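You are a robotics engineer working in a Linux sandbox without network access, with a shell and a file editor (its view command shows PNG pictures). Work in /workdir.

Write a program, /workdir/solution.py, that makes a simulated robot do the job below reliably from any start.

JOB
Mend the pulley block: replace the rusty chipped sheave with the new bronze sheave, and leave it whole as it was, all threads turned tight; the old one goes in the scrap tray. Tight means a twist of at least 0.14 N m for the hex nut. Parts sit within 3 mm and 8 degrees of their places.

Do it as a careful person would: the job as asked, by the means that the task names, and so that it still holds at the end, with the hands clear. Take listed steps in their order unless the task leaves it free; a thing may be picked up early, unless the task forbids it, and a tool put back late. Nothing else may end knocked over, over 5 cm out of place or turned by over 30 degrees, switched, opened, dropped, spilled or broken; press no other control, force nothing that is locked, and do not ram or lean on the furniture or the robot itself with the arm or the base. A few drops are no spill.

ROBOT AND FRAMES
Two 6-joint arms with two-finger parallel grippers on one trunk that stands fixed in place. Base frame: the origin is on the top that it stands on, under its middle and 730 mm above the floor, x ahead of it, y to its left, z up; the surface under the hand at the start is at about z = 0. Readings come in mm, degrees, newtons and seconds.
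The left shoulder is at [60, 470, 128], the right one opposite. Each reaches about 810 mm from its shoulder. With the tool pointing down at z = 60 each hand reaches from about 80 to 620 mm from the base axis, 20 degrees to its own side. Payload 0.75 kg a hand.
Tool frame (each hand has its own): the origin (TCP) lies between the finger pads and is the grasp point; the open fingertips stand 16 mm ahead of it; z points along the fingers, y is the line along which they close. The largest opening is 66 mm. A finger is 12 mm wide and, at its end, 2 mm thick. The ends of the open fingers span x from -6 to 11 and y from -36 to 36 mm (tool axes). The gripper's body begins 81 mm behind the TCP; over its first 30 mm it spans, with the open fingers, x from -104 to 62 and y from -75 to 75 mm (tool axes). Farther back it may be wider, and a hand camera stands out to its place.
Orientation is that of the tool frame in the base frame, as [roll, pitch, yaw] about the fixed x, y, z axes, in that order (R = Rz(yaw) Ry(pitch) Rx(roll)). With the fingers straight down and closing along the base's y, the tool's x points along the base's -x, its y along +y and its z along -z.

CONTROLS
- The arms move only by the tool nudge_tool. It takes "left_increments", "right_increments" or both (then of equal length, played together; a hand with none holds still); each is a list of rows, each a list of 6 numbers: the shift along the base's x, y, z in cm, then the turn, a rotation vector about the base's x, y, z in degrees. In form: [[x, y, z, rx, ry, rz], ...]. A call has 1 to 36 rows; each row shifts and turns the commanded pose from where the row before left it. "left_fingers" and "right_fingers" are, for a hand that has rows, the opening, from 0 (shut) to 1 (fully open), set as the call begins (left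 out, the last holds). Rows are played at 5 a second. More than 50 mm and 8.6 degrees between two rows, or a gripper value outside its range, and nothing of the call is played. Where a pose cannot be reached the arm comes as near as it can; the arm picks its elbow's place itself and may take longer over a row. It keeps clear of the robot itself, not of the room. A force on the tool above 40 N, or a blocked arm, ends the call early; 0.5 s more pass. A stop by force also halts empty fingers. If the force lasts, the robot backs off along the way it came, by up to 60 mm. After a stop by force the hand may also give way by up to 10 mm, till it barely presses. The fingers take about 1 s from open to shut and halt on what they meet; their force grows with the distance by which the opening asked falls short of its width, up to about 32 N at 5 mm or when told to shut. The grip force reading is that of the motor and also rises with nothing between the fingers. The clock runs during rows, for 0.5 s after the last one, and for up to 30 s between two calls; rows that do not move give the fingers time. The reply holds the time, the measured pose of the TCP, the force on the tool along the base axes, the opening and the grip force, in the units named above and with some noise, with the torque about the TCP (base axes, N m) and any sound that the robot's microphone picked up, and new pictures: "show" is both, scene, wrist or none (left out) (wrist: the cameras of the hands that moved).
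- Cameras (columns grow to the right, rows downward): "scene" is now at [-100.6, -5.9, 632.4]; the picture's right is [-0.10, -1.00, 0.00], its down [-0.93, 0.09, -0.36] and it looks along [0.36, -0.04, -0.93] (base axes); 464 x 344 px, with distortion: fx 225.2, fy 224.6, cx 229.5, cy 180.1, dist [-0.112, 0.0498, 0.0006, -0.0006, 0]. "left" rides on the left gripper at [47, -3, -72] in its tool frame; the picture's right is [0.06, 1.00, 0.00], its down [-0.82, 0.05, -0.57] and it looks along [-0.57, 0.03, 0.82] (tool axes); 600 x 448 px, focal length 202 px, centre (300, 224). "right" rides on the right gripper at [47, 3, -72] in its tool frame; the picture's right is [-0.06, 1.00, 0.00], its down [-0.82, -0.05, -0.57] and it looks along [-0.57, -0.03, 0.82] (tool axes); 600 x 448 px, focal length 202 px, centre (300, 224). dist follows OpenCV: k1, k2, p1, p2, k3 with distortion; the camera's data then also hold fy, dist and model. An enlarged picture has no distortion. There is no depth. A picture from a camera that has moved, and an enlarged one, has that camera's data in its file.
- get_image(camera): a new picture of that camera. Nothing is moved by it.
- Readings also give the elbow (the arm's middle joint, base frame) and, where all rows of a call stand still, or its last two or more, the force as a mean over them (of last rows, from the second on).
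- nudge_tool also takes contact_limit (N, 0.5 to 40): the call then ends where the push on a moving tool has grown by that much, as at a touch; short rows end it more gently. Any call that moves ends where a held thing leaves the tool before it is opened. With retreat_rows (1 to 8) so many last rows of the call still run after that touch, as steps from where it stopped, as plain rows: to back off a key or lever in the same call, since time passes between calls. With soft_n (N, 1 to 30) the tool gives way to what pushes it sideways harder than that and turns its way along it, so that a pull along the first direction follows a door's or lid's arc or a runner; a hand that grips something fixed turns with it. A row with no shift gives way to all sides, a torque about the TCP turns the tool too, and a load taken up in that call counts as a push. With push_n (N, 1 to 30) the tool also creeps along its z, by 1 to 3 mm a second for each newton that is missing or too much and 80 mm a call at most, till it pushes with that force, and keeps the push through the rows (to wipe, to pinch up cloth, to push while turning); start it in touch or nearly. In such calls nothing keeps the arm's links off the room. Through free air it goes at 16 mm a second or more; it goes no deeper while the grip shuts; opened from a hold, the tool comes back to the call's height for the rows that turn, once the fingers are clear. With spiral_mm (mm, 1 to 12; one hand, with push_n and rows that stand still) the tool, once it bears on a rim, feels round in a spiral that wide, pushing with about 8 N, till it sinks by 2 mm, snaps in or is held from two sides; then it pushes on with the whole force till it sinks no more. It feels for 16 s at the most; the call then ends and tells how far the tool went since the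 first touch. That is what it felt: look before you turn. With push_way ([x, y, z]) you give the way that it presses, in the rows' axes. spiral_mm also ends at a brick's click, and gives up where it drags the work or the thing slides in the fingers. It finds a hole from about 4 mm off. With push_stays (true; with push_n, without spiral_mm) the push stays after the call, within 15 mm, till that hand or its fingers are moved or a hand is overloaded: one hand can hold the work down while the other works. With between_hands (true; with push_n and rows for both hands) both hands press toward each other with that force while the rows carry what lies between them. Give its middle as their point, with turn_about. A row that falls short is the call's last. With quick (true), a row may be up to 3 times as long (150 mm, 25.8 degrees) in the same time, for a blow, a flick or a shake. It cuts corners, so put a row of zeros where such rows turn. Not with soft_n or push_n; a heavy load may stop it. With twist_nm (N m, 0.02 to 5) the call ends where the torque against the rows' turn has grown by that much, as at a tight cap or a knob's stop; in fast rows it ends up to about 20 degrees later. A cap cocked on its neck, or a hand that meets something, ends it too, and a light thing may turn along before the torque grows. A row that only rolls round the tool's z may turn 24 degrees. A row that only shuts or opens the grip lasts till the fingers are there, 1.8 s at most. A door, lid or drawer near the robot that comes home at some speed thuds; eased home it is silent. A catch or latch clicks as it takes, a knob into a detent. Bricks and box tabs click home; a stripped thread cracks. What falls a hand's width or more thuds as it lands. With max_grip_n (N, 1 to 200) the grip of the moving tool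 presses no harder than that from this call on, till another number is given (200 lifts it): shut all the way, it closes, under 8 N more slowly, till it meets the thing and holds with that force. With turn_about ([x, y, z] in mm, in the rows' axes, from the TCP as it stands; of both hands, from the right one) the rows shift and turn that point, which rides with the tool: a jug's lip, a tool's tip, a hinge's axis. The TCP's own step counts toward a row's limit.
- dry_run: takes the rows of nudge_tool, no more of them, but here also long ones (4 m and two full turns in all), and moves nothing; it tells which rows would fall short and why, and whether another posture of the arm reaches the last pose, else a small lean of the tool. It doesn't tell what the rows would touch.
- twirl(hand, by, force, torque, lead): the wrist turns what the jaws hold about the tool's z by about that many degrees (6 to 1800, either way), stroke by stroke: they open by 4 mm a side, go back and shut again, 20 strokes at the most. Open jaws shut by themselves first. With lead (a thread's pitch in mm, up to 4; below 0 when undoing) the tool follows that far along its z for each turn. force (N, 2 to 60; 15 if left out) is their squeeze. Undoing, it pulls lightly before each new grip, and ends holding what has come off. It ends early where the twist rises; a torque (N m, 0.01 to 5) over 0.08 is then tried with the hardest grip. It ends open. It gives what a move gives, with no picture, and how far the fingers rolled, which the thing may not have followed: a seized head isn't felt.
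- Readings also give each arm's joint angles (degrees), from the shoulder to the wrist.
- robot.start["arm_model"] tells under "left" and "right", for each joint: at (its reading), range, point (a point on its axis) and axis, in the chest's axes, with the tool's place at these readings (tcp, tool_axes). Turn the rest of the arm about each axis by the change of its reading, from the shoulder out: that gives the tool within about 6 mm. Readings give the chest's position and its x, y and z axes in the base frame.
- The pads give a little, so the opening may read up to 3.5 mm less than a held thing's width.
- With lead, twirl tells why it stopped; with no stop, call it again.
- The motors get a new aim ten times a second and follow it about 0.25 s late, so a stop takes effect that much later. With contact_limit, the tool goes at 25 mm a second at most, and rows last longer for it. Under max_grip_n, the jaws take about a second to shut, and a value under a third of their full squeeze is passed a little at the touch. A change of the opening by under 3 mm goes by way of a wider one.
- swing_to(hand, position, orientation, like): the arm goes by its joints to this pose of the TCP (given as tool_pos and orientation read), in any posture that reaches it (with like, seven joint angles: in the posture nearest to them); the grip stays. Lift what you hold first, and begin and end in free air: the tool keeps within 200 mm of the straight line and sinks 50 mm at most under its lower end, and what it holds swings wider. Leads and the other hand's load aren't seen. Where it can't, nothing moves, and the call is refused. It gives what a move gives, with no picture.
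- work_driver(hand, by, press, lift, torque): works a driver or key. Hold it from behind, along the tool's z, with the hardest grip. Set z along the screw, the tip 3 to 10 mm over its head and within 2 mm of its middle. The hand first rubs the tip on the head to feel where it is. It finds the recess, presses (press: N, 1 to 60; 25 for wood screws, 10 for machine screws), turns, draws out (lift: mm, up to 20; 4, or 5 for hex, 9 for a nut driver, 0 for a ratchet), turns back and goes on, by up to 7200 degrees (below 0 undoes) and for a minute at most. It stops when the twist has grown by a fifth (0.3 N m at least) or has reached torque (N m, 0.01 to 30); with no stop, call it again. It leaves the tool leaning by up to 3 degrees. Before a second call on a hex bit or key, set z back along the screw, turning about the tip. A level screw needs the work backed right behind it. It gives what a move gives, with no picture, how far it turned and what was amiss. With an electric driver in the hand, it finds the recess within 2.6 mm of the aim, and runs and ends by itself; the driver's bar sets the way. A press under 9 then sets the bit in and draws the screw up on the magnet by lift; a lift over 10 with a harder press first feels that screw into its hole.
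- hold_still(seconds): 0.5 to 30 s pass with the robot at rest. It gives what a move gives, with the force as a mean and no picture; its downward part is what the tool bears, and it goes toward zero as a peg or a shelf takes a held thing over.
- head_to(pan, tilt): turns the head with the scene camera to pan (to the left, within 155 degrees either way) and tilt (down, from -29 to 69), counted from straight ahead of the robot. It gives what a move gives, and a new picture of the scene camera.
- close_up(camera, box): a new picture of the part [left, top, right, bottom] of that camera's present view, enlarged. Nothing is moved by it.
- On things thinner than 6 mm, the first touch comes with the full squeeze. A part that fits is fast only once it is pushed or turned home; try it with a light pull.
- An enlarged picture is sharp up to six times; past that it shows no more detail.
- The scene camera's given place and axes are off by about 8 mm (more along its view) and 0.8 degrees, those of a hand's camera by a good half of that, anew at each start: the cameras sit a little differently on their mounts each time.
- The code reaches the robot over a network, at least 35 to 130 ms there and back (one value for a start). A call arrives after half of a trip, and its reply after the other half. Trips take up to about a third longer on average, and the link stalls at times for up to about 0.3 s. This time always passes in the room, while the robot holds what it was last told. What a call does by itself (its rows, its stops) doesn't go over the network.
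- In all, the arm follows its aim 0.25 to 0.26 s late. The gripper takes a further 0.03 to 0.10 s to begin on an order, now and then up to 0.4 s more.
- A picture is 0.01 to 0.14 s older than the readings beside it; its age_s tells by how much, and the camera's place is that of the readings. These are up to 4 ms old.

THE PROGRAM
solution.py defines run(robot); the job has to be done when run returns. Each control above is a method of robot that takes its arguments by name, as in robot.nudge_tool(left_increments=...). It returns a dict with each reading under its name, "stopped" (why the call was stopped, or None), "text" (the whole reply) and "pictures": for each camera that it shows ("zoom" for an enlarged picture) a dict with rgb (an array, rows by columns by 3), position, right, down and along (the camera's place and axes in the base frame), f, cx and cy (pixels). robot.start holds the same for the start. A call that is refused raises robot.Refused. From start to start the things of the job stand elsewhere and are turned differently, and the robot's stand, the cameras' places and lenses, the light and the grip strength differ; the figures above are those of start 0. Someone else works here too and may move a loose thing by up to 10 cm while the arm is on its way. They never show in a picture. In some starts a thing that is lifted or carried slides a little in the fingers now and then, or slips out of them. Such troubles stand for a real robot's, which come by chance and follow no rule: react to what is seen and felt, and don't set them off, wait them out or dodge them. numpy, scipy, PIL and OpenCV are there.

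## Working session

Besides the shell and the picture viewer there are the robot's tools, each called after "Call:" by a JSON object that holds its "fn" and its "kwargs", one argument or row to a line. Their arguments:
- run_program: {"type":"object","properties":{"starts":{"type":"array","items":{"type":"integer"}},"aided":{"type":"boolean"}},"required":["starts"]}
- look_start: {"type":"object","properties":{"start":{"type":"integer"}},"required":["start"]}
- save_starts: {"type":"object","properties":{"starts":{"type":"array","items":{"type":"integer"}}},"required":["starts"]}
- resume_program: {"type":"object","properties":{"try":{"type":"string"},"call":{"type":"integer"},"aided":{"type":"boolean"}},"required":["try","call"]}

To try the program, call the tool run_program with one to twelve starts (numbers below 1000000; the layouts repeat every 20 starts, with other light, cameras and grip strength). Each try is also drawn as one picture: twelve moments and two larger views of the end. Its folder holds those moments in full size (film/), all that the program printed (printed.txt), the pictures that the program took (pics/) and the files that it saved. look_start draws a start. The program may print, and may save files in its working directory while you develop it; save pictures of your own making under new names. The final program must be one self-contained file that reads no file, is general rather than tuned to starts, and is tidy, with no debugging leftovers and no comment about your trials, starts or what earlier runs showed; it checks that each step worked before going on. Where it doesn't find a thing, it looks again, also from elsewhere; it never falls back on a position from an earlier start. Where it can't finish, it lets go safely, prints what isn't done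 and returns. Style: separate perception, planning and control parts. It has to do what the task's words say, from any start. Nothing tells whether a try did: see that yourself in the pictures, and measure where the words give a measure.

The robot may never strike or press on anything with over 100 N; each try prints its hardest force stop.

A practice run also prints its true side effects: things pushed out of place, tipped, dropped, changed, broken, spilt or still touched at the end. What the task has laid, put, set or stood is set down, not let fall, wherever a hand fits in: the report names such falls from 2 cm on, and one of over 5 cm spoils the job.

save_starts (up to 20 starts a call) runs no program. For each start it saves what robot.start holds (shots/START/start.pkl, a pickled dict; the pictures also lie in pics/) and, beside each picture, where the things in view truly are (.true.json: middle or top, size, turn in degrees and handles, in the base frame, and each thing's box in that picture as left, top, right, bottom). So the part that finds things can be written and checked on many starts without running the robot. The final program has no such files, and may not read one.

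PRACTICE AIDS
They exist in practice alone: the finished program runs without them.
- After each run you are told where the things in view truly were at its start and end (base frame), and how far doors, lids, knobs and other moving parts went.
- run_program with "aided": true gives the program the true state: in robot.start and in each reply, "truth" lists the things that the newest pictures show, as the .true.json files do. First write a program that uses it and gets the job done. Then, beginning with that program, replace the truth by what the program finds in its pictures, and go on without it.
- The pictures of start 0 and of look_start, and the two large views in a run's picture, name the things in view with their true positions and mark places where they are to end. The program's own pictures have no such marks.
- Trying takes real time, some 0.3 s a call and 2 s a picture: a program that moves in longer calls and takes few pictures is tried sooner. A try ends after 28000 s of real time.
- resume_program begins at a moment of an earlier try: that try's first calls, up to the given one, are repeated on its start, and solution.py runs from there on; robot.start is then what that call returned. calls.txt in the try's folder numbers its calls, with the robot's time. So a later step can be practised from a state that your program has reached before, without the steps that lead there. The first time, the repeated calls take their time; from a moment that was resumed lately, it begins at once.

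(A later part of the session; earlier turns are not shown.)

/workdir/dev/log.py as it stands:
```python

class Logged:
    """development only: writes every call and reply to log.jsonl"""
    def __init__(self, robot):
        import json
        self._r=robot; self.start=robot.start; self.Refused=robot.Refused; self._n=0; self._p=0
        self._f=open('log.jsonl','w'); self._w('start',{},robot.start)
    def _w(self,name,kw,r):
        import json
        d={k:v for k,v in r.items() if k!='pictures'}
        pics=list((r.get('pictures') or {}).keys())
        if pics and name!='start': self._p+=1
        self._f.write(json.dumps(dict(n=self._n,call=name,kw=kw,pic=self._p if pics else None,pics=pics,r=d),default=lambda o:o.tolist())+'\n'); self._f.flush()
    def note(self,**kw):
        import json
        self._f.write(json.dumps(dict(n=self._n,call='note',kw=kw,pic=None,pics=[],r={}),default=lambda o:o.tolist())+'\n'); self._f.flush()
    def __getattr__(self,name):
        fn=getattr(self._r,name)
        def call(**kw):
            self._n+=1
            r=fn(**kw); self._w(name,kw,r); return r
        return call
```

Call:
{"fn": "run_program", "kwargs": {
  "starts": [9,1,13],
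  "aided": true
}}

```text
start 9: the program ran to its end; ended at 230 s after 146 calls; force stops 0; side effects: none; picture: runs/007_start9/film.png
truly, at the start (base frame, mm): hook block middle [302.0, -101.0, 26.0], turned -72.0 degrees; new bronze sheave middle [110.0, 154.0, 10.0], turned -43.0 degrees; upper cheek middle [286.0, -57.0, 35.0], turned -72.0 degrees; hex nut middle [272.0, -13.0, 44.0], turned -72.0 degrees; hex nut middle [300.0, -101.0, 44.0], turned -72.0 degrees; scrap top [242.0, -312.0, 4.0], turned -82.0 degrees; spanner middle [258.0, 67.0, 4.0], turned -6.0 degrees; scrap tray middle [242.0, -312.0, 13.0], turned -82.0 degrees; pulley block leaflet middle [582.0, -132.0, 133.0], turned -75.0 degrees
truly, at the end (base frame, mm): hook block middle [301.0, -102.0, 26.0], turned -73.0 degrees; new bronze sheave middle [110.0, 154.0, 10.0], turned -43.0 degrees; upper cheek middle [286.0, -58.0, 35.0], turned -73.0 degrees; hex nut middle [273.0, -14.0, 44.0], turned -73.0 degrees; hex nut middle [299.0, -102.0, 51.0], turned -134.0 degrees; rusty chipped sheave middle [286.0, -58.0, 17.0], turned -73.0 degrees; scrap top [242.0, -312.0, 4.0], turned -82.0 degrees; spanner middle [258.0, 67.0, 4.0], turned -6.0 degrees; scrap tray middle [242.0, -312.0, 13.0], turned -82.0 degrees; pulley block leaflet middle [582.0, -132.0, 133.0], turned -75.0 degrees; hank of rope middle [670.0, 330.0, 44.0], turned -78.0 degrees
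0.06] 213.2
    [ 297.48 -106.79   67.91] [('hook', [301.0, -102.0, 26.0], -73.0, 0), ('hex ', [273.0, -14.0, 44.0], -73.0, 0), ('hex ', [299.0, -102.0, 51.0], -73.0, 0)]
12 11.9 [ 298.48 -106.27   67.25] -> 11.9 [ 298.62 -106.37   67.29] [  56.49   20.16   94.32    2.12   63.51 -139.19] [ 1.9  3.4 -0.4] [ 0.04 -0.05  0.02] 225.2
    [ 297.72 -106.93   67.45] [('hook', [301.0, -102.0, 26.0], -73.0, 0), ('hex ', [273.0, -14.0, 44.0], -73.0, 0), ('hex ', [299.0, -102.0, 51.0], -134.0, 0)]
cpu 4.5

start 1: the program ran to its end; ended at 158 s after 103 calls; force stops 0; side effects: none; picture: runs/007_start1/film.png
truly, at the start (base frame, mm): hook block middle [324.0, -54.0, 26.0], turned -117.0 degrees; new bronze sheave middle [199.0, 251.0, 10.0], turned 140.0 degrees; upper cheek middle [344.0, -11.0, 35.0], turned -117.0 degrees; hex nut middle [365.0, 29.0, 44.0], turned -117.0 degrees; hex nut middle [323.0, -52.0, 44.0], turned -117.0 degrees; rusty chipped sheave middle [344.0, -12.0, 17.0], turned -117.0 degrees; scrap top [115.0, -251.0, 4.0], turned -52.0 degrees; spanner middle [300.0, 147.0, 4.0], turned 0.0 degrees; scrap tray middle [115.0, -251.0, 13.0], turned -52.0 degrees; pulley block leaflet middle [610.0, -55.0, 133.0], turned -98.0 degrees
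truly, at the end (base frame, mm): hook block middle [325.0, -54.0, 26.0], turned -117.0 degrees; new bronze sheave middle [199.0, 251.0, 10.0], turned 140.0 degrees; upper cheek middle [344.0, -11.0, 35.0], turned -117.0 degrees; hex nut middle [365.0, 30.0, 44.0], turned -117.0 degrees; hex nut middle [323.0, -52.0, 51.0], turned -178.0 degrees; rusty chipped sheave middle [344.0, -11.0, 17.0], turned -117.0 degrees; scrap top [115.0, -251.0, 4.0], turned -52.0 degrees; spanner middle [300.0, 147.0, 4.0], turned 0.0 degrees; pulley block leaflet middle [610.0, -55.0, 133.0], turned -98.0 degrees; scrap tray middle [115.0, -251.0, 13.0], turned -52.0 degrees; hank of rope middle [670.0, 380.0, 44.0], turned -78.0 degrees
] [-0.03  0.07  0.02] 140.7
    [321.82 -41.32  69.17] [('hook', [325.0, -54.0, 26.0], -117.0, 0), ('hex ', [365.0, 30.0, 44.0], -117.0, 0), ('hex ', [323.0, -53.0, 51.0], -118.0, 0)]
12 11.9 [321.8  -42.03  68.56] -> 11.9 [321.45 -41.51  68.47] [  59.03   32.56   73.63   -4.09   75.06 -147.09] [1.5 3.2 1.6] [ 0.15 -0.02  0.02] 153.0
    [322.27 -42.16  69.23] [('hook', [325.0, -54.0, 26.0], -117.0, 0), ('hex ', [365.0, 30.0, 44.0], -117.0, 0), ('hex ', [323.0, -52.0, 51.0], -178.0, 0)]
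cpu 4.3

start 13: the program ran to its end; ended at 207 s after 132 calls; force stops 0; side effects: none; picture: runs/007_start13/film.png
truly, at the start (base frame, mm): hook block middle [308.0, -81.0, 26.0], turned -42.0 degrees; new bronze sheave middle [55.0, 229.0, 10.0], turned 142.0 degrees; upper cheek middle [272.0, -52.0, 35.0], turned -42.0 degrees; hex nut middle [238.0, -21.0, 44.0], turned -42.0 degrees; hex nut middle [306.0, -82.0, 44.0], turned -42.0 degrees; rusty chipped sheave middle [272.0, -52.0, 17.0], turned -42.0 degrees; scrap top [318.0, -283.0, 4.0], turned -92.0 degrees; spanner middle [359.0, 101.0, 4.0], turned -9.0 degrees; scrap tray middle [318.0, -283.0, 13.0], turned -92.0 degrees; pulley block leaflet middle [617.0, -109.0, 133.0], turned -99.0 degrees
truly, at the end (base frame, mm): hook block middle [309.0, -83.0, 26.0], turned -42.0 degrees; new bronze sheave middle [55.0, 229.0, 10.0], turned 142.0 degrees; upper cheek middle [273.0, -54.0, 35.0], turned -42.0 degrees; hex nut middle [239.0, -23.0, 44.0], turned -42.0 degrees; hex nut middle [307.0, -84.0, 51.0], turned -99.0 degrees; rusty chipped sheave middle [273.0, -54.0, 17.0], turned -42.0 degrees; scrap top [318.0, -283.0, 4.0], turned -92.0 degrees; spanner middle [359.0, 101.0, 4.0], turned -9.0 degrees; scrap tray middle [318.0, -283.0, 13.0], turned -92.0 degrees; pulley block leaflet middle [617.0, -109.0, 133.0], turned -99.0 degrees; hank of rope middle [670.0, 380.0, 44.0], turned -78.0 degrees
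7] [-0.11 -0.02 -0.01] 184.1
    [302.89 -79.38  69.07] [('hook', [309.0, -83.0, 26.0], -42.0, 0), ('hex ', [239.0, -23.0, 44.0], -42.0, 0), ('hex ', [307.0, -84.0, 51.0], -41.0, 0)]
12 12.0 [302.76 -79.65  67.76] -> 12.0 [302.92 -79.65  67.97] [  58.3    24.79   86.97   -2.12   67.57 -172.91] [-0.4 -1.7 -0.3] [ 0.07 -0.16  0.02] 203.1
    [302.06 -79.81  68.32] [('hook', [309.0, -83.0, 26.0], -42.0, 0), ('hex ', [239.0, -23.0, 44.0], -42.0, 0), ('hex ', [307.0, -84.0, 51.0], -99.0, 0)]
cpu 4.7
```

```bash
cd /workdir; grep -v get_image runs/007_start9/out.txt
```

```text
   [0] fit <lambda> n=142 share=0.97
   [3] l move to [300. 400. 250.] err [1.2 0.8 4.1] [-0.1 -0.2 -0. ] F [ 5.  -2.4  4.7] w 66.0 
   [4] r move to [286. -57. 110.] err [-0.4 -1.4  0.2] [ 0.1 -0.1 -0. ] F [-4.7 -7.9 -3. ] w 66.0 
   [5] fit <lambda> n=146 share=1.00
True [ 48.08   3.35 -70.38]
   [6] fit closed_block_outline n=326 share=0.91
[284.59 -60.64   0.  ] -73.18916601579456 [ 0.18 -0.28 -0.07 -2.07  1.49 -0.01] [-0.05  0.11  0.31]
   [7] r move to [ 297.9 -104.7   71.5] err [-0.7 -0.2  0.4] [ 0.2 -0.2 -0.2] F [-0.3 -0.4 -1.3] w 29.9 
   [8] r trim err [0.  0.2 0.5] [ 0.3 -0.4 -0.1] dq [-0.  -0.   0.1 -0.1 -0.3 -0.1] 
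   [9] fit closed_block_outline n=204 share=0.86
[285.23 -61.79   0.  ] -73.11960206031394 [ 0.18 -0.34  0.05 -2.14  1.43 -0.2 ] [-0.05  0.12 -0.03]
   [10] fit nut_outline n=46 share=0.66
nut [0.46 0.03] 30.267297027612766 in tool [-1.54  0.44 31.06]
   [11] r move to [ 298.8 -106.2   57.3] err [-0.9 -0.1  0.3] [ 0.1 -0.   0.4] F [1.5 3.8 2.8] w 30.3 
   [12] r trim err [-0.2  0.6  0.6] [ 0.3 -0.3  0.1] dq [ 0.  -0.1  0.  -0.1 -0.3  0.4] 
   [13] r trim err [ 1.1 -0.2  0.7] [ 0.2 -0.6 -0.2] dq [-0.  -0.   0.  -0.4 -0.1  0.4] 
   [14] r trim err [ 0.  -0.4  0.6] [ 0.2 -0.4 -0.2] dq [ 0.  -0.   0.1  0.2  0.1 -0.1] 
   [15] fit closed_block_outline n=196 share=0.85
[285.45 -61.4    0.  ] -73.18157688451383 [ 0.19 -0.27 -0.05 -2.17  1.49 -0.2 ] [-0.05  0.12 -0.06]
   [16] fit nut_outline n=53 share=0.76
nut [ 0.37 -0.15] -30.315332805116324 in tool [ 0.46 -0.4  17.3 ]
   [18] r trim err [0.3 0.5 0.4] [ 0.7 -0.3 -0. ] dq [-0.1 -0.   0.1  0.4 -0.1  0.3] 
0 11.9 [ 298.84 -105.29   57.68] -> 11.9 [ 298.82 -105.38   58.57] [  56.56   21.03   94.78    2.06   62.21 -138.84] [3.2 4.7 1.6] [ 0.03 -0.02  0.  ] 35.0
    [ 297.98 -106.45   58.05] [('hook', [302.0, -101.0, 26.0], -72.0, 0), ('hex ', [272.0, -13.0, 44.0], -72.0, 0), ('hex ', [300.0, -101.0, 45.0], -133.0, 0)]
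   [25] r trim err [ 0.3  0.2 -0.3] [ 0.7 -0.5 -0. ] dq [-0.1  0.  -0.  -0.  -0.3  0.7] 
   [26] r trim err [ 0.8  0.2 -0.4] [ 0.7 -0.7  0.1] dq [ 0.  -0.   0.1 -0.1 -0.2 -0. ] 
   [27] r trim err [-0.8 -0.4 -0.5] [ 0.7 -0.4 -0.3] dq [ 0.  -0.1  0.2  0.3  0.1  0.2] 
   [28] r trim err [-2.1 -1.9  0.3] [-0.1 -0.1  0. ] dq [ 0.2  0.1 -0.4 -0.3  1.1 -0. ] 
   [29] r trim err [ 0.2 -0.3  0.5] [ 0.4 -0.8 -0.3] dq [ 0.  -0.1  0.1 -0.4 -0.8  0.5] 
   [30] r trim err [-0.7 -0.2 -0.4] [ 0.5 -0.7 -0.2] dq [ 0.  -0.   0.2  0.2 -0.2 -0.1] 
1 11.9 [ 298.58 -106.18   57.95] -> 11.9 [ 298.06 -105.92   58.84] [  56.73   20.7    95.24    1.77   61.81 -138.61] [2.3 6.4 1.8] [ 0.02  0.11 -0.04] 54.0
    [ 297.38 -106.63   58.33] [('hook', [302.0, -101.0, 26.0], -73.0, 0), ('hex ', [272.0, -13.0, 44.0], -73.0, 0), ('hex ', [299.0, -101.0, 46.0], 167.0, 0)]
   [37] r trim err [-1.5 -3.1  1. ] [-0.1 -0.1 -0.2] dq [-0.3  0.  -0.5  0.4  1.4  0.5] 
   [38] r trim err [-0.5 -1.7  0.3] [ 0.3 -0.2  0.1] dq [-0.1  0.1 -0.1  0.1 -0.4 -0.4] 
   [39] r trim err [-0.3 -0.3  0.1] [ 0.8 -0.3 -0. ] dq [ 0.  -0.   0.1  0.2 -0.6  0. ] 
   [40] r trim err [-0.3 -0.4 -1.3] [ 0.9 -0.4 -0.1] dq [-0.  -0.   0.3  0.  -0.5  0.1] 
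   [41] r trim err [-0.4 -1.1 -0.4] [ 0.2  0.  -0.1] dq [-0.   0.4 -0.7 -0.1  1.3  0. ] 
   [42] r trim err [ 0.9 -0.2 -0.3] [ 0.6 -0.2 -0.1] dq [-0.1 -0.   0.   0.  -0.5 -0.1] 
2 11.9 [ 298.91 -105.27   59.1 ] -> 11.9 [ 299.05 -105.47   59.9 ] [  56.48   20.88   94.74    2.19   62.31 -138.82] [2.7 4.8 0.2] [-0.03  0.03  0.  ] 73.1
    [ 298.52 -106.04   59.57] [('hook', [302.0, -101.0, 26.0], -73.0, 0), ('hex ', [272.0, -13.0, 44.0], -72.0, 0), ('hex ', [300.0, -101.0, 47.0], 106.0, 0)]
3 11.9 [ 298.63 -106.28   59.54] -> 11.9 [ 297.92 -106.04   60.31] [  56.47   20.79   94.79    2.4    62.57 -138.82] [-0.4 -0.1 -0.4] [ 0.2  -0.15 -0.03] 81.6
    [ 298.95 -106.49   60.27] [('hook', [301.0, -101.0, 26.0], -73.0, 0), ('hex ', [272.0, -13.0, 44.0], -73.0, 0), ('hex ', [299.0, -101.0, 48.0], 46.0, 0)]
   [55] r trim err [-0.5 -1.  -0.9] [0.  0.2 0. ] dq [ 0.   0.4 -0.6  0.1  1.1  0.4] 
   [56] r trim err [ 0.  -0.8  1.6] [ 0.2 -0.1 -0. ] dq [ 0.  -0.3  0.  -0.2 -0.   0.2] 
   [57] r trim err [-1.2 -0.8  1. ] [ 0.6 -0.1  0. ] dq [ 0.  -0.2  0.4  0.3 -0.5 -0.1] 
   [58] r trim err [-0.1 -1.9 -0.6] [ 0.6 -0.4 -0.2] dq [-0.1 -0.   0.4 -0.3 -0.5  0.2] 
   [59] r trim err [-1.3 -1.7 -1.4] [ 0.1  0.4 -0.1] dq [-0.   0.4 -0.5  0.4  0.9 -0.3] 
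   [60] r trim err [-1.2 -1.3 -2. ] [ 0.3  0.3 -0. ] dq [ 0.  -0.   0.1  0.  -0.4 -0.1] 
4 12.2 [ 298.19 -107.15   59.7 ] -> 12.2 [ 296.66 -107.07   60.64] [  56.46   20.91   94.53    2.58   63.41 -139.2 ] [1.9 2.9 3. ] [ 0.04 -0.11 -0.03] 100.9
    [ 297.39 -107.8    60.7 ] [('hook', [301.0, -102.0, 26.0], -74.0, 0), ('hex ', [273.0, -14.0, 44.0], -74.0, 0), ('hex ', [299.0, -102.0, 49.0], -13.0, 0)]
   [67] r trim err [-1.1 -1.2 -0.7] [0.3 0.2 0. ] dq [ 0.1 -0.  -0.2 -0.1  0.1  0.4] 
   [68] r trim err [-0.9  0.1 -1.5] [0.7 0.  0.1] dq [ 0.1 -0.   0.2  0.1 -0.7  0. ] 
   [69] r trim err [-1.4 -1.3 -0.7] [ 0.3  0.2 -0. ] dq [ 0.  -0.  -0.2 -0.2  0.7  0.2] 
   [70] r trim err [ 0.5 -0.4 -1.3] [ 0.6 -0.4  0.1] dq [-0.   0.   0.1 -0.3 -0.7 -0.1] 
   [71] r trim err [-0.3  0.3  0.3] [ 0.6 -0.2  0.1] dq [ 0.1 -0.1 -0.2  0.1  0.4  0.1] 
5 11.9 [ 298.08 -105.39   62.7 ] -> 11.9 [ 299.69 -106.42   63.79] [  56.27   20.49   94.53    2.36   62.91 -139.25] [5.1 6.  4.2] [-0.16  0.12  0.03] 118.2
    [ 298.75 -106.48   63.41] [('hook', [301.0, -102.0, 26.0], -73.0, 0), ('hex ', [273.0, -14.0, 44.0], -73.0, 0), ('hex ', [299.0, -102.0, 50.0], -75.0, 0)]
6 11.9 [ 298.34 -106.36   63.43] -> 11.9 [ 298.66 -106.6    64.37] [  56.36   20.35   94.63    2.38   63.   -139.11] [1.2 2.1 1.6] [ 0.13 -0.05 -0.01] 126.9
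    [ 298.7  -106.24   64.43] [('hook', [301.0, -102.0, 26.0], -73.0, 0), ('hex ', [273.0, -14.0, 44.0], -73.0, 0), ('hex ', [299.0, -102.0, 51.0], -134.0, 0)]
   [84] r trim err [-0.2 -1.2 -0.4] [ 0.8 -0.3 -0. ] dq [-0.  -0.   0.1 -0.1  0.   0.4] 
   [85] r trim err [-0.9 -2.2  0.5] [ 0.1  0.4 -0. ] dq [-0.1  0.3 -0.6  0.2  1.3 -0.1] 
   [86] r trim err [-0.7 -0.8  0.3] [ 0.3 -0.1 -0. ] dq [ 0.2  0.  -0.  -0.3 -0.4  0.3] 
   [87] r trim err [-0.1 -0.4  0.4] [ 0.4 -0.2  0. ] dq [-0.  -0.   0.  -0.  -0.2 -0.1] 
7 11.9 [ 298.49 -106.07   65.01] -> 11.9 [ 298.45 -106.53   65.34] [  56.5    20.47   94.24    2.1    63.61 -139.02] [ 2.9  2.3 -0.5] [-0.13  0.03  0.  ] 142.3
    [ 297.31 -106.38   65.05] [('hook', [301.0, -102.0, 26.0], -73.0, 0), ('hex ', [273.0, -14.0, 44.0], -73.0, 0), ('hex ', [299.0, -102.0, 51.0], 167.0, 0)]
   [94] r trim err [-0.8 -0.6 -0.7] [ 0.5 -0.4 -0.1] dq [ 0.  -0.   0.  -0.2 -0.1  0.9] 
   [95] r trim err [-0.9 -0.7  1.5] [ 0.  -0.2 -0.3] dq [ 0.1  0.1 -0.6 -0.1  1.   0.3] 
   [96] r trim err [-1.1 -0.7  0.2] [-0.1 -0.2 -0.1] dq [ 0.   0.1  0.  -0.  -0.1 -0.2] 
   [97] r trim err [-0.9 -0.   0. ] [ 0.1 -0.3 -0. ] dq [ 0.  -0.   0.  -0.1 -0.3 -0. ] 
   [98] r trim err [-0.   1.1  0. ] [ 0.5 -0.6 -0.1] dq [-0.  -0.   0.1  0.  -0.5  0. ] 
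   [99] r trim err [ 0.  0. -1.] [ 0.3 -0.7  0. ] dq [ 0.  -0.   0.2 -0.2 -0.1  0. ] 
8 11.9 [ 298.17 -106.04   64.7 ] -> 11.9 [ 298.33 -106.61   65.08] [  56.65   20.5    94.25    1.77   63.63 -138.72] [4.  4.7 0. ] [-0.22  0.06  0.04] 161.3
    [ 297.91 -106.85   64.73] [('hook', [301.0, -102.0, 26.0], -73.0, 0), ('hex ', [273.0, -14.0, 44.0], -73.0, 0), ('hex ', [299.0, -102.0, 51.0], 106.0, 0)]
   [106] r trim err [-1.  -2.4 -1.9] [-0.1 -0.4 -0. ] dq [-0.  -0.   0.  -0.1  0.3  0.8] 
   [107] r trim err [-0.9 -1.9 -1.2] [ 0.  -0.3 -0.1] dq [-0.  -0.  -0.1  0.1  0.  -0. ] 
   [108] r trim err [-1.2 -1.5 -0.6] [ 0.2 -0.2 -0.2] dq [-0.  -0.  -0.1  0.2  0.1  0. ] 
   [109] r trim err [-0.4 -0.2 -1. ] [ 0.6 -0.5  0.1] dq [ 0.  -0.   0.1 -0.  -0.6 -0.2] 
   [110] r trim err [-1.7 -2.1  0.2] [-0.  -0.1 -0.2] dq [-0.  -0.1 -0.2 -0.   1.   0.3] 
   [111] r trim err [-1.  -0.4 -0.6] [ 0.6 -0.4  0.1] dq [ 0.  -0.   0.2  0.1 -0.8 -0.4] 
9 11.9 [ 297.9  -106.36   66.09] -> 11.9 [ 298.26 -107.1    66.42] [  56.46   20.17   94.48    2.16   63.48 -138.91] [2.8 4.9 0.6] [-0.17  0.15  0.  ] 180.2
    [ 297.19 -106.73   66.44] [('hook', [301.0, -102.0, 26.0], -73.0, 0), ('hex ', [273.0, -14.0, 44.0], -73.0, 0), ('hex ', [299.0, -102.0, 51.0], 46.0, 0)]
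   [118] r trim err [-1.  -1.4  1.9] [-0.2 -0.2  0.1] dq [ 0.   0.2 -0.9 -0.2  1.5  0.6] 
   [119] r trim err [ 0.3 -0.7  1.5] [ 0.  -0.5 -0.3] dq [-0.1  0.   0.  -0.1 -0.4  0.4] 
   [120] r trim err [0.1 0.4 1. ] [ 0.3 -0.4 -0.2] dq [ 0.   0.1 -0.   0.2 -0.2 -0.2] 
10 11.9 [ 298.6  -105.48   68.62] -> 11.9 [ 299.4  -106.1    68.75] [  56.53   20.29   93.81    1.85   64.11 -139.1 ] [4.5 4.8 0.5] [-0.22  0.1   0.02] 194.1
    [ 298.17 -106.24   69.05] [('hook', [301.0, -102.0, 26.0], -73.0, 0), ('hex ', [273.0, -14.0, 44.0], -73.0, 0), ('hex ', [299.0, -102.0, 51.0], -13.0, 0)]
   [127] r trim err [-0.3 -0.6  2.2] [ 0.3 -0.5 -0. ] dq [-0.1 -0.1  0.   0.1  0.   0.6] 
   [128] r trim err [-0.3 -0.9  2.3] [ 0.4 -0.5 -0. ] dq [-0.  -0.1  0.2  0.  -0.1 -0.1] 
   [129] r trim err [-0.7 -1.   1.6] [ 0.6 -0.5 -0. ] dq [-0.  -0.1  0.3  0.1 -0.4 -0. ] 
   [130] r trim err [-1.5 -1.2  0.1] [-0.2 -0.  -0.1] dq [ 0.1  0.6 -0.6  0.   0.9  0.1] 
   [131] r trim err [-1.3  0.7 -0. ] [ 0.2 -0.3 -0.2] dq [ 0.1  0.   0.  -0.  -0.5  0.3] 
   [132] r trim err [-0.  -0.5 -0.4] [ 0.3 -0.3  0.3] dq [-0.2 -0.1  0.2  0.  -0.2 -0.8] 
11 11.9 [ 298.68 -106.27   67.23] -> 11.9 [ 298.52 -106.47   67.16] [  56.54   20.37   94.01    2.     63.99 -138.98] [-0.5  1.  -0.2] [ 0.05 -0.09  0.06] 213.2
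    [ 297.48 -106.79   67.91] [('hook', [301.0, -102.0, 26.0], -73.0, 0), ('hex ', [273.0, -14.0, 44.0], -73.0, 0), ('hex ', [299.0, -102.0, 51.0], -73.0, 0)]
   [139] r trim err [-0.4 -0.7  0.1] [ 0.3 -0.3  0.2] dq [-0.  -0.   0.  -0.2 -0.2  0.3] 
   [140] r trim err [ 0.  -0.1 -0.3] [ 0.5 -0.5  0.1] dq [ 0.   0.   0.1 -0.  -0.3  0.1] 
12 11.9 [ 298.48 -106.27   67.25] -> 11.9 [ 298.62 -106.37   67.29] [  56.49   20.16   94.32    2.12   63.51 -139.19] [ 1.9  3.4 -0.4] [ 0.04 -0.05  0.02] 225.2
    [ 297.72 -106.93   67.45] [('hook', [301.0, -102.0, 26.0], -73.0, 0), ('hex ', [273.0, -14.0, 44.0], -73.0, 0), ('hex ', [299.0, -102.0, 51.0], -134.0, 0)]
cpu 4.5
```

```bash
cd /workdir; ls; ls src dev; cat mk.sh; cat src/10_geometry.py src/20_vision.py
```

```text
__pycache__
dev
mk.sh
mont.py
pics
runs
shots
solution.py
src
start0
tab.py
v
dev:
an3.py
ba1.pkl
ba1.py
ba2.pkl
ba2.py
ba3.py
dbg.py
ex2.py
ex3.py
ex4.py
ex5.py
ex6.py
fit0.py
kin.py
log.py
rl.py

src:
10_geometry.py
20_vision.py
22_shapes.py
24_handcam.py
30_arm.py
#!/bin/bash
# usage: mk.sh [experiment files]  -> development build
cd /workdir; cat src/*.py "$@" dev/log.py dev/dbg.py > solution.py; python3 -m py_compile solution.py; date
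import cv2
import numpy as np
from scipy.spatial.transform import Rotation

# ======================================================================================
# Geometry and kinematics (mm; angles in radians unless a name or docstring says degrees)
# ======================================================================================

DEG = np.pi / 180
UP = np.array([0.0, 0.0, 1.0])
JOINTS = [0, 1, 3, 4, 5, 6]  # the six real joints among the seven readings


def exp_rot(vector):
    return Rotation.from_rotvec(vector).as_matrix()


def log_rot(matrix):
    return Rotation.from_matrix(matrix).as_rotvec()


def pose(position=(0, 0, 0), rotation=np.eye(3)):
    result = np.eye(4)
    result[:3, :3] = rotation
    result[:3, 3] = position
    return result


def inverse(frame):
    return pose(-frame[:3, :3].T @ frame[:3, 3], frame[:3, :3].T)


def apply(frame, points):
    return np.asarray(points, float) @ frame[:3, :3].T + frame[:3, 3]


def level(xy, yaw=0.0, z=0.0):
    """Pose of a thing that lies flat."""
    return pose((xy[0], xy[1], z), exp_rot(UP * yaw))


def pointing_down(xy, z, yaw):
    """Tool pose with the fingers down and the tool's x (the camera's side) heading along yaw."""
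    return pose((xy[0], xy[1], z), exp_rot(UP * yaw) @ np.diag([1.0, -1.0, -1.0]))


def raised(frame, height):
    return pose(UP * height) @ frame


def heading(frame):
    return np.arctan2(frame[1, 0], frame[0, 0])


def direction(yaw):
    return np.array([np.cos(yaw), np.sin(yaw)])


def wrap(angle, period=2 * np.pi):
    return (angle + period / 2) % period - period / 2


def distance(a, b):
    return float(np.linalg.norm(np.asarray(a)[:2] - np.asarray(b)[:2]))


def difference(target, frame):
    """Shift and rotation vector, in base axes, that take frame to target."""
    return np.r_[target[:3, 3] - frame[:3, 3], log_rot(target[:3, :3] @ frame[:3, :3].T)]


def displaced(frame, step):
    return pose(frame[:3, 3] + step[:3], exp_rot(step[3:]) @ frame[:3, :3])


class Chain:
    """Forward and inverse kinematics of one arm."""

    def __init__(self, start, side):
        model = start["arm_model"][side]
        chest = np.array(start["chest position"])
        self.rest = np.array(model["at"])[JOINTS] * DEG
        self.limits = np.array(model["range"])[JOINTS] * DEG
        self.points = np.array(model["point"])[JOINTS] + chest
        axes = np.array(model["axis"])[JOINTS]
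        self.axes = axes / np.linalg.norm(axes, axis=1)[:, None]
        self.tool = pose(np.array(model["tcp"]) + chest, exp_rot(log_rot(np.array(model["tool_axes"]).T)))
        self.shoulder = self.points[1]
        self.hand_length = np.linalg.norm(self.tool[:3, 3] - self.points[4])
        self.length = np.linalg.norm(self.points[2] - self.shoulder) + np.linalg.norm(self.points[4] - self.points[2])

    def forward(self, angles):
        """Tool pose and Jacobian."""
        frame, axes, points = np.eye(4), [], []
        for axis, point, turn in zip(self.axes, self.points, exp_rot(self.axes * (angles - self.rest)[:, None])):
            axes.append(frame[:3, :3] @ axis)
            points.append(apply(frame, point))
            frame = frame @ pose(point - turn @ point, turn)
        frame = frame @ self.tool
        return frame, np.vstack([np.cross(axes, frame[:3, 3] - points).T, np.transpose(axes)])

    def solve(self, target, seed):
        """Joint angles near seed that reach target, or None."""
        angles = np.array(seed, float)
        for _ in range(60):
            frame, jacobian = self.forward(angles)
            step = np.linalg.lstsq(jacobian, difference(target, frame), rcond=None)[0]
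            size = np.abs(step).max()
            if size < 1e-6:
                return angles
            angles += step * min(1.0, 0.3 / size)
        return None

    def spare_reach(self, target):
        """How much farther the wrist could go from the shoulder with the tool at target."""
        wrist = target[:3, 3] - target[:3, 2] * self.hand_length
        return self.length - np.linalg.norm(wrist - self.shoulder)


# ======================================================================================
# Perception: pictures, outlines of the parts, and fitting the one to the other
# ======================================================================================

CHANNELS = {"grey": (0.33, 0.34, 0.33), "red": (1.0, -1.15, 0.0), "yellow": (0.0, 1.0, -1.35),
            "warm": (1.0, 0.0, -1.0)}


class View:
    """One picture with its camera's data."""

    def __init__(self, picture):
        self.rgb = picture["rgb"].astype(np.float32)
        self.size = np.array(self.rgb.shape[1::-1])
        self.focal = np.array([picture["f"], picture.get("fy", picture["f"])], float)
        self.centre = np.array([picture["cx"], picture["cy"]]) - 0.5
        self.dist = picture.get("dist")
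        axes = np.array([picture["right"], picture["down"], picture["along"]]).T
        self.camera = pose(picture["position"], exp_rot(log_rot(axes)))
        self.hidden = np.zeros(self.rgb.shape[:2], np.uint8)
        self._channels = {}

    def pixels(self, points):
        """Pixels of points given in the camera's frame."""
        flat = points[..., :2] / np.maximum(points[..., 2:], 1.0)
        if self.dist is not None:
            r2 = (flat ** 2).sum(-1, keepdims=True)
            flat = flat * (1 + self.dist[0] * r2 + self.dist[1] * r2 ** 2)
        return flat * self.focal + self.centre

    def project(self, points):
        """Pixels of points given in the base frame."""
        return self.pixels(apply(inverse(self.camera), points))

    def sample(self, channel, pixels, blur=1.0):
        key = channel, round(blur, 1)
        if key not in self._channels:
            self._channels[key] = cv2.GaussianBlur(self.rgb @ np.float32(CHANNELS[channel]), (0, 0), key[1])
        return cv2.remap(self._channels[key], pixels.astype(np.float32), None, cv2.INTER_LINEAR,
                         borderMode=cv2.BORDER_REPLICATE)

    def hide(self, polygon, margin=3):
        """Marks a part of the picture as covered by something nearer."""
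        corners = np.clip(polygon, -20000, 20000).astype(np.int32).reshape(1, -1, 2)
        cv2.fillPoly(self.hidden, corners, 1)
        cv2.polylines(self.hidden, corners, True, 1, 2 * margin)

    def shows(self, pixels):
        index = np.clip(np.round(pixels), 0, self.size - 1).astype(int)
        inside = ((pixels > 3) & (pixels < self.size - 4)).all(-1)
        return inside & (self.hidden[index[..., 1], index[..., 0]] == 0)


class Outline:
    """Points along a part's edges, in the part's frame.

    Edges run anticlockwise about their face. Polarity is +1 where the channel is higher inside,
    -1 where it is lower and 0 where it may be either; slack is how far (mm) the edge may lie off.
    """

    def __init__(self):
        self.points, self.tangents = np.zeros((0, 3)), np.zeros((0, 3))
        self.channel, self.polarity, self.slack = np.zeros(0, "U8"), np.zeros(0), np.zeros(0)

    def add(self, points, tangents, channel, polarity, slack=0.05, keep=None):
        if keep is not None:
            chosen = keep(points)
            points, tangents = points[chosen], tangents[chosen]
        self.points = np.vstack([self.points, points])
        self.tangents = np.vstack([self.tangents, tangents])
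        self.channel = np.append(self.channel, [channel] * len(points))
        self.polarity = np.append(self.polarity, [polarity] * len(points))
        self.slack = np.append(self.slack, [slack] * len(points))

    def line(self, a, b, *look, step=2.0, trim=1.5, **options):
        a, b = np.array(a, float), np.array(b, float)
        length = np.linalg.norm(b - a)
        along = np.linspace(trim, length - trim, max(2, int(length / step)))[:, None]
        self.add(a + along * (b - a) / length, np.tile((b - a) / length, (len(along), 1)), *look, **options)

    def circle(self, centre, radius, *look, count=24, **options):
        angle = np.arange(count) * 2 * np.pi / count
        cos, sin, zero = np.cos(angle), np.sin(angle), np.zeros(count)
        self.add(np.array(centre) + radius * np.c_[cos, sin, zero], np.c_[-sin, cos, zero], *look, **options)

    def in_view(self, view, relative):
        """Pixels, outward unit normals and pixels per mm, for the part at `relative` in the camera's frame."""
        points = apply(relative, self.points)
        pixels = view.pixels(points)
        along = view.pixels(apply(relative, self.points + 0.1 * self.tangents)) - pixels
        along /= np.linalg.norm(along, axis=1)[:, None] + 1e-9
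        return pixels, np.c_[-along[:, 1], along[:, 0]], view.focal[0] / np.maximum(points[:, 2], 1.0)

    def contrast(self, view, pixels, across, blur):
        """Signed step of each edge's channel at pixels (candidates x points x 2), over +- across."""
        steps = np.zeros(pixels.shape[:2], np.float32)
        for channel in np.unique(self.channel):
            own = self.channel == channel
            steps[:, own] = (view.sample(channel, pixels[:, own] - across[own], blur)
                             - view.sample(channel, pixels[:, own] + across[own], blur))
        return np.where(self.polarity == 0, np.abs(steps), steps * self.polarity)


def best_placement(view, outline, relative, offsets, tolerance, full=25.0):
    """Of the part's poses relative @ offsets, the one whose edges best meet the picture's; and its score."""
    _, normals, scale = outline.in_view(view, relative)
    reach = max(1.0, tolerance * np.median(scale))
    scores = []
    for batch in np.array_split(relative @ offsets, len(offsets) // 2000 + 1):
        pixels = view.pixels(outline.points @ batch[:, :3, :3].transpose(0, 2, 1) + batch[:, None, :3, 3])
        steps = outline.contrast(view, pixels, normals * reach, max(1.0, reach / 2))
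        scores.append((np.tanh(steps / full) * view.shows(pixels)).mean(1))
    scores = np.concatenate(scores)
    return offsets[np.argmax(scores)], scores.max()


def offset_grid(span, step, yaws=(0.0,), heights=(0.0,)):
    shifts = np.arange(-round(span / step), round(span / step) + 1) * step
    x, y, z, yaw = (axis.ravel() for axis in np.meshgrid(shifts, shifts, heights, yaws))
    offsets = np.tile(np.eye(4), (len(x), 1, 1))
    offsets[:, :3, :3] = exp_rot(UP * yaw[:, None])
    offsets[:, :3, 3] = np.c_[x, y, z]
    return offsets


def edge_candidates(view, outline, pixels, normals, span):
    """For each outline point, the offsets (pixels) along its normal of up to three clear edges."""
    offsets = np.arange(-span - 1, span + 1.01, 0.5)
    steps = outline.contrast(view, pixels + offsets[:, None, None] * normals, normals * 0.5, 1.0).T
    before, here, after = steps[:, :-2], steps[:, 1:-1], steps[:, 2:]
    strength = np.where((here >= before) & (here > after) & (here > 2.5), here, 0.0)
    place = offsets[1:-1] + 0.25 * (before - after) / np.minimum(before - 2 * here + after, -1e-6)
    order = np.argsort(-strength, axis=1)[:, :3]
    strength, place = np.take_along_axis(strength, order, 1), np.take_along_axis(place, order, 1)
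    return np.where(strength > 0.35 * strength[:, :1], place, 1e3)


class Fit:
    """Robust fit of some parameters, with a Gaussian prior about zero, to the edges in a picture.

    place(parameters) gives the part's pose in the camera's frame, and shape(eye) its outline as
    seen from a point in its own frame. spans are the search widths (mm) of the successive rounds.
    """

    POINTS_PER_MEASUREMENT = 8.0  # neighbouring edge points share their errors

    def __init__(self, view, shape, place, prior, start, spans):
        self.values = np.array(start, float)
        weight_of_prior = np.linalg.inv(prior)
        nudges = np.diag(np.sqrt(np.diag(prior)) * 1e-3)
        for span in spans:
            relative = place(self.values)
            outline = shape(inverse(relative)[:3, 3])
            pixels, normals, scale = outline.in_view(view, relative)
            shown = view.shows(pixels)
            width = max(2.0, span * np.median(scale))
            candidates = edge_candidates(view, outline, pixels, normals, width)
            slopes = np.transpose([((view.pixels(apply(place(self.values + nudge), outline.points)) - pixels)
                                    * normals).sum(1) / nudge.max() for nudge in nudges])
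            noise = np.hypot(0.3, outline.slack * scale)
            change = np.zeros(len(start))
            for softness in (0.6, 0.4, 0.25, 0.2):
                misses = candidates - (slopes @ change)[:, None]
                miss = np.take_along_axis(misses, np.abs(misses).argmin(1)[:, None], 1)[:, 0]
                trust = shown / (1 + (miss / np.maximum(softness * width, 2 * noise)) ** 2) ** 2
                weights = trust / noise ** 2 / self.POINTS_PER_MEASUREMENT
                information = slopes.T @ (slopes * weights[:, None]) + weight_of_prior
                change += np.linalg.solve(information, slopes.T @ (weights * miss)
                                          - weight_of_prior @ (self.values + change))
            self.values += change
        self.covariance = np.linalg.inv(information)
        self.outline, self.relative = outline, place(self.values)
        self.met = shown & (np.abs(miss) < 3 * noise)
        self.matches = int(self.met.sum())
        self.share = self.matches / max(1, shown.sum())
```

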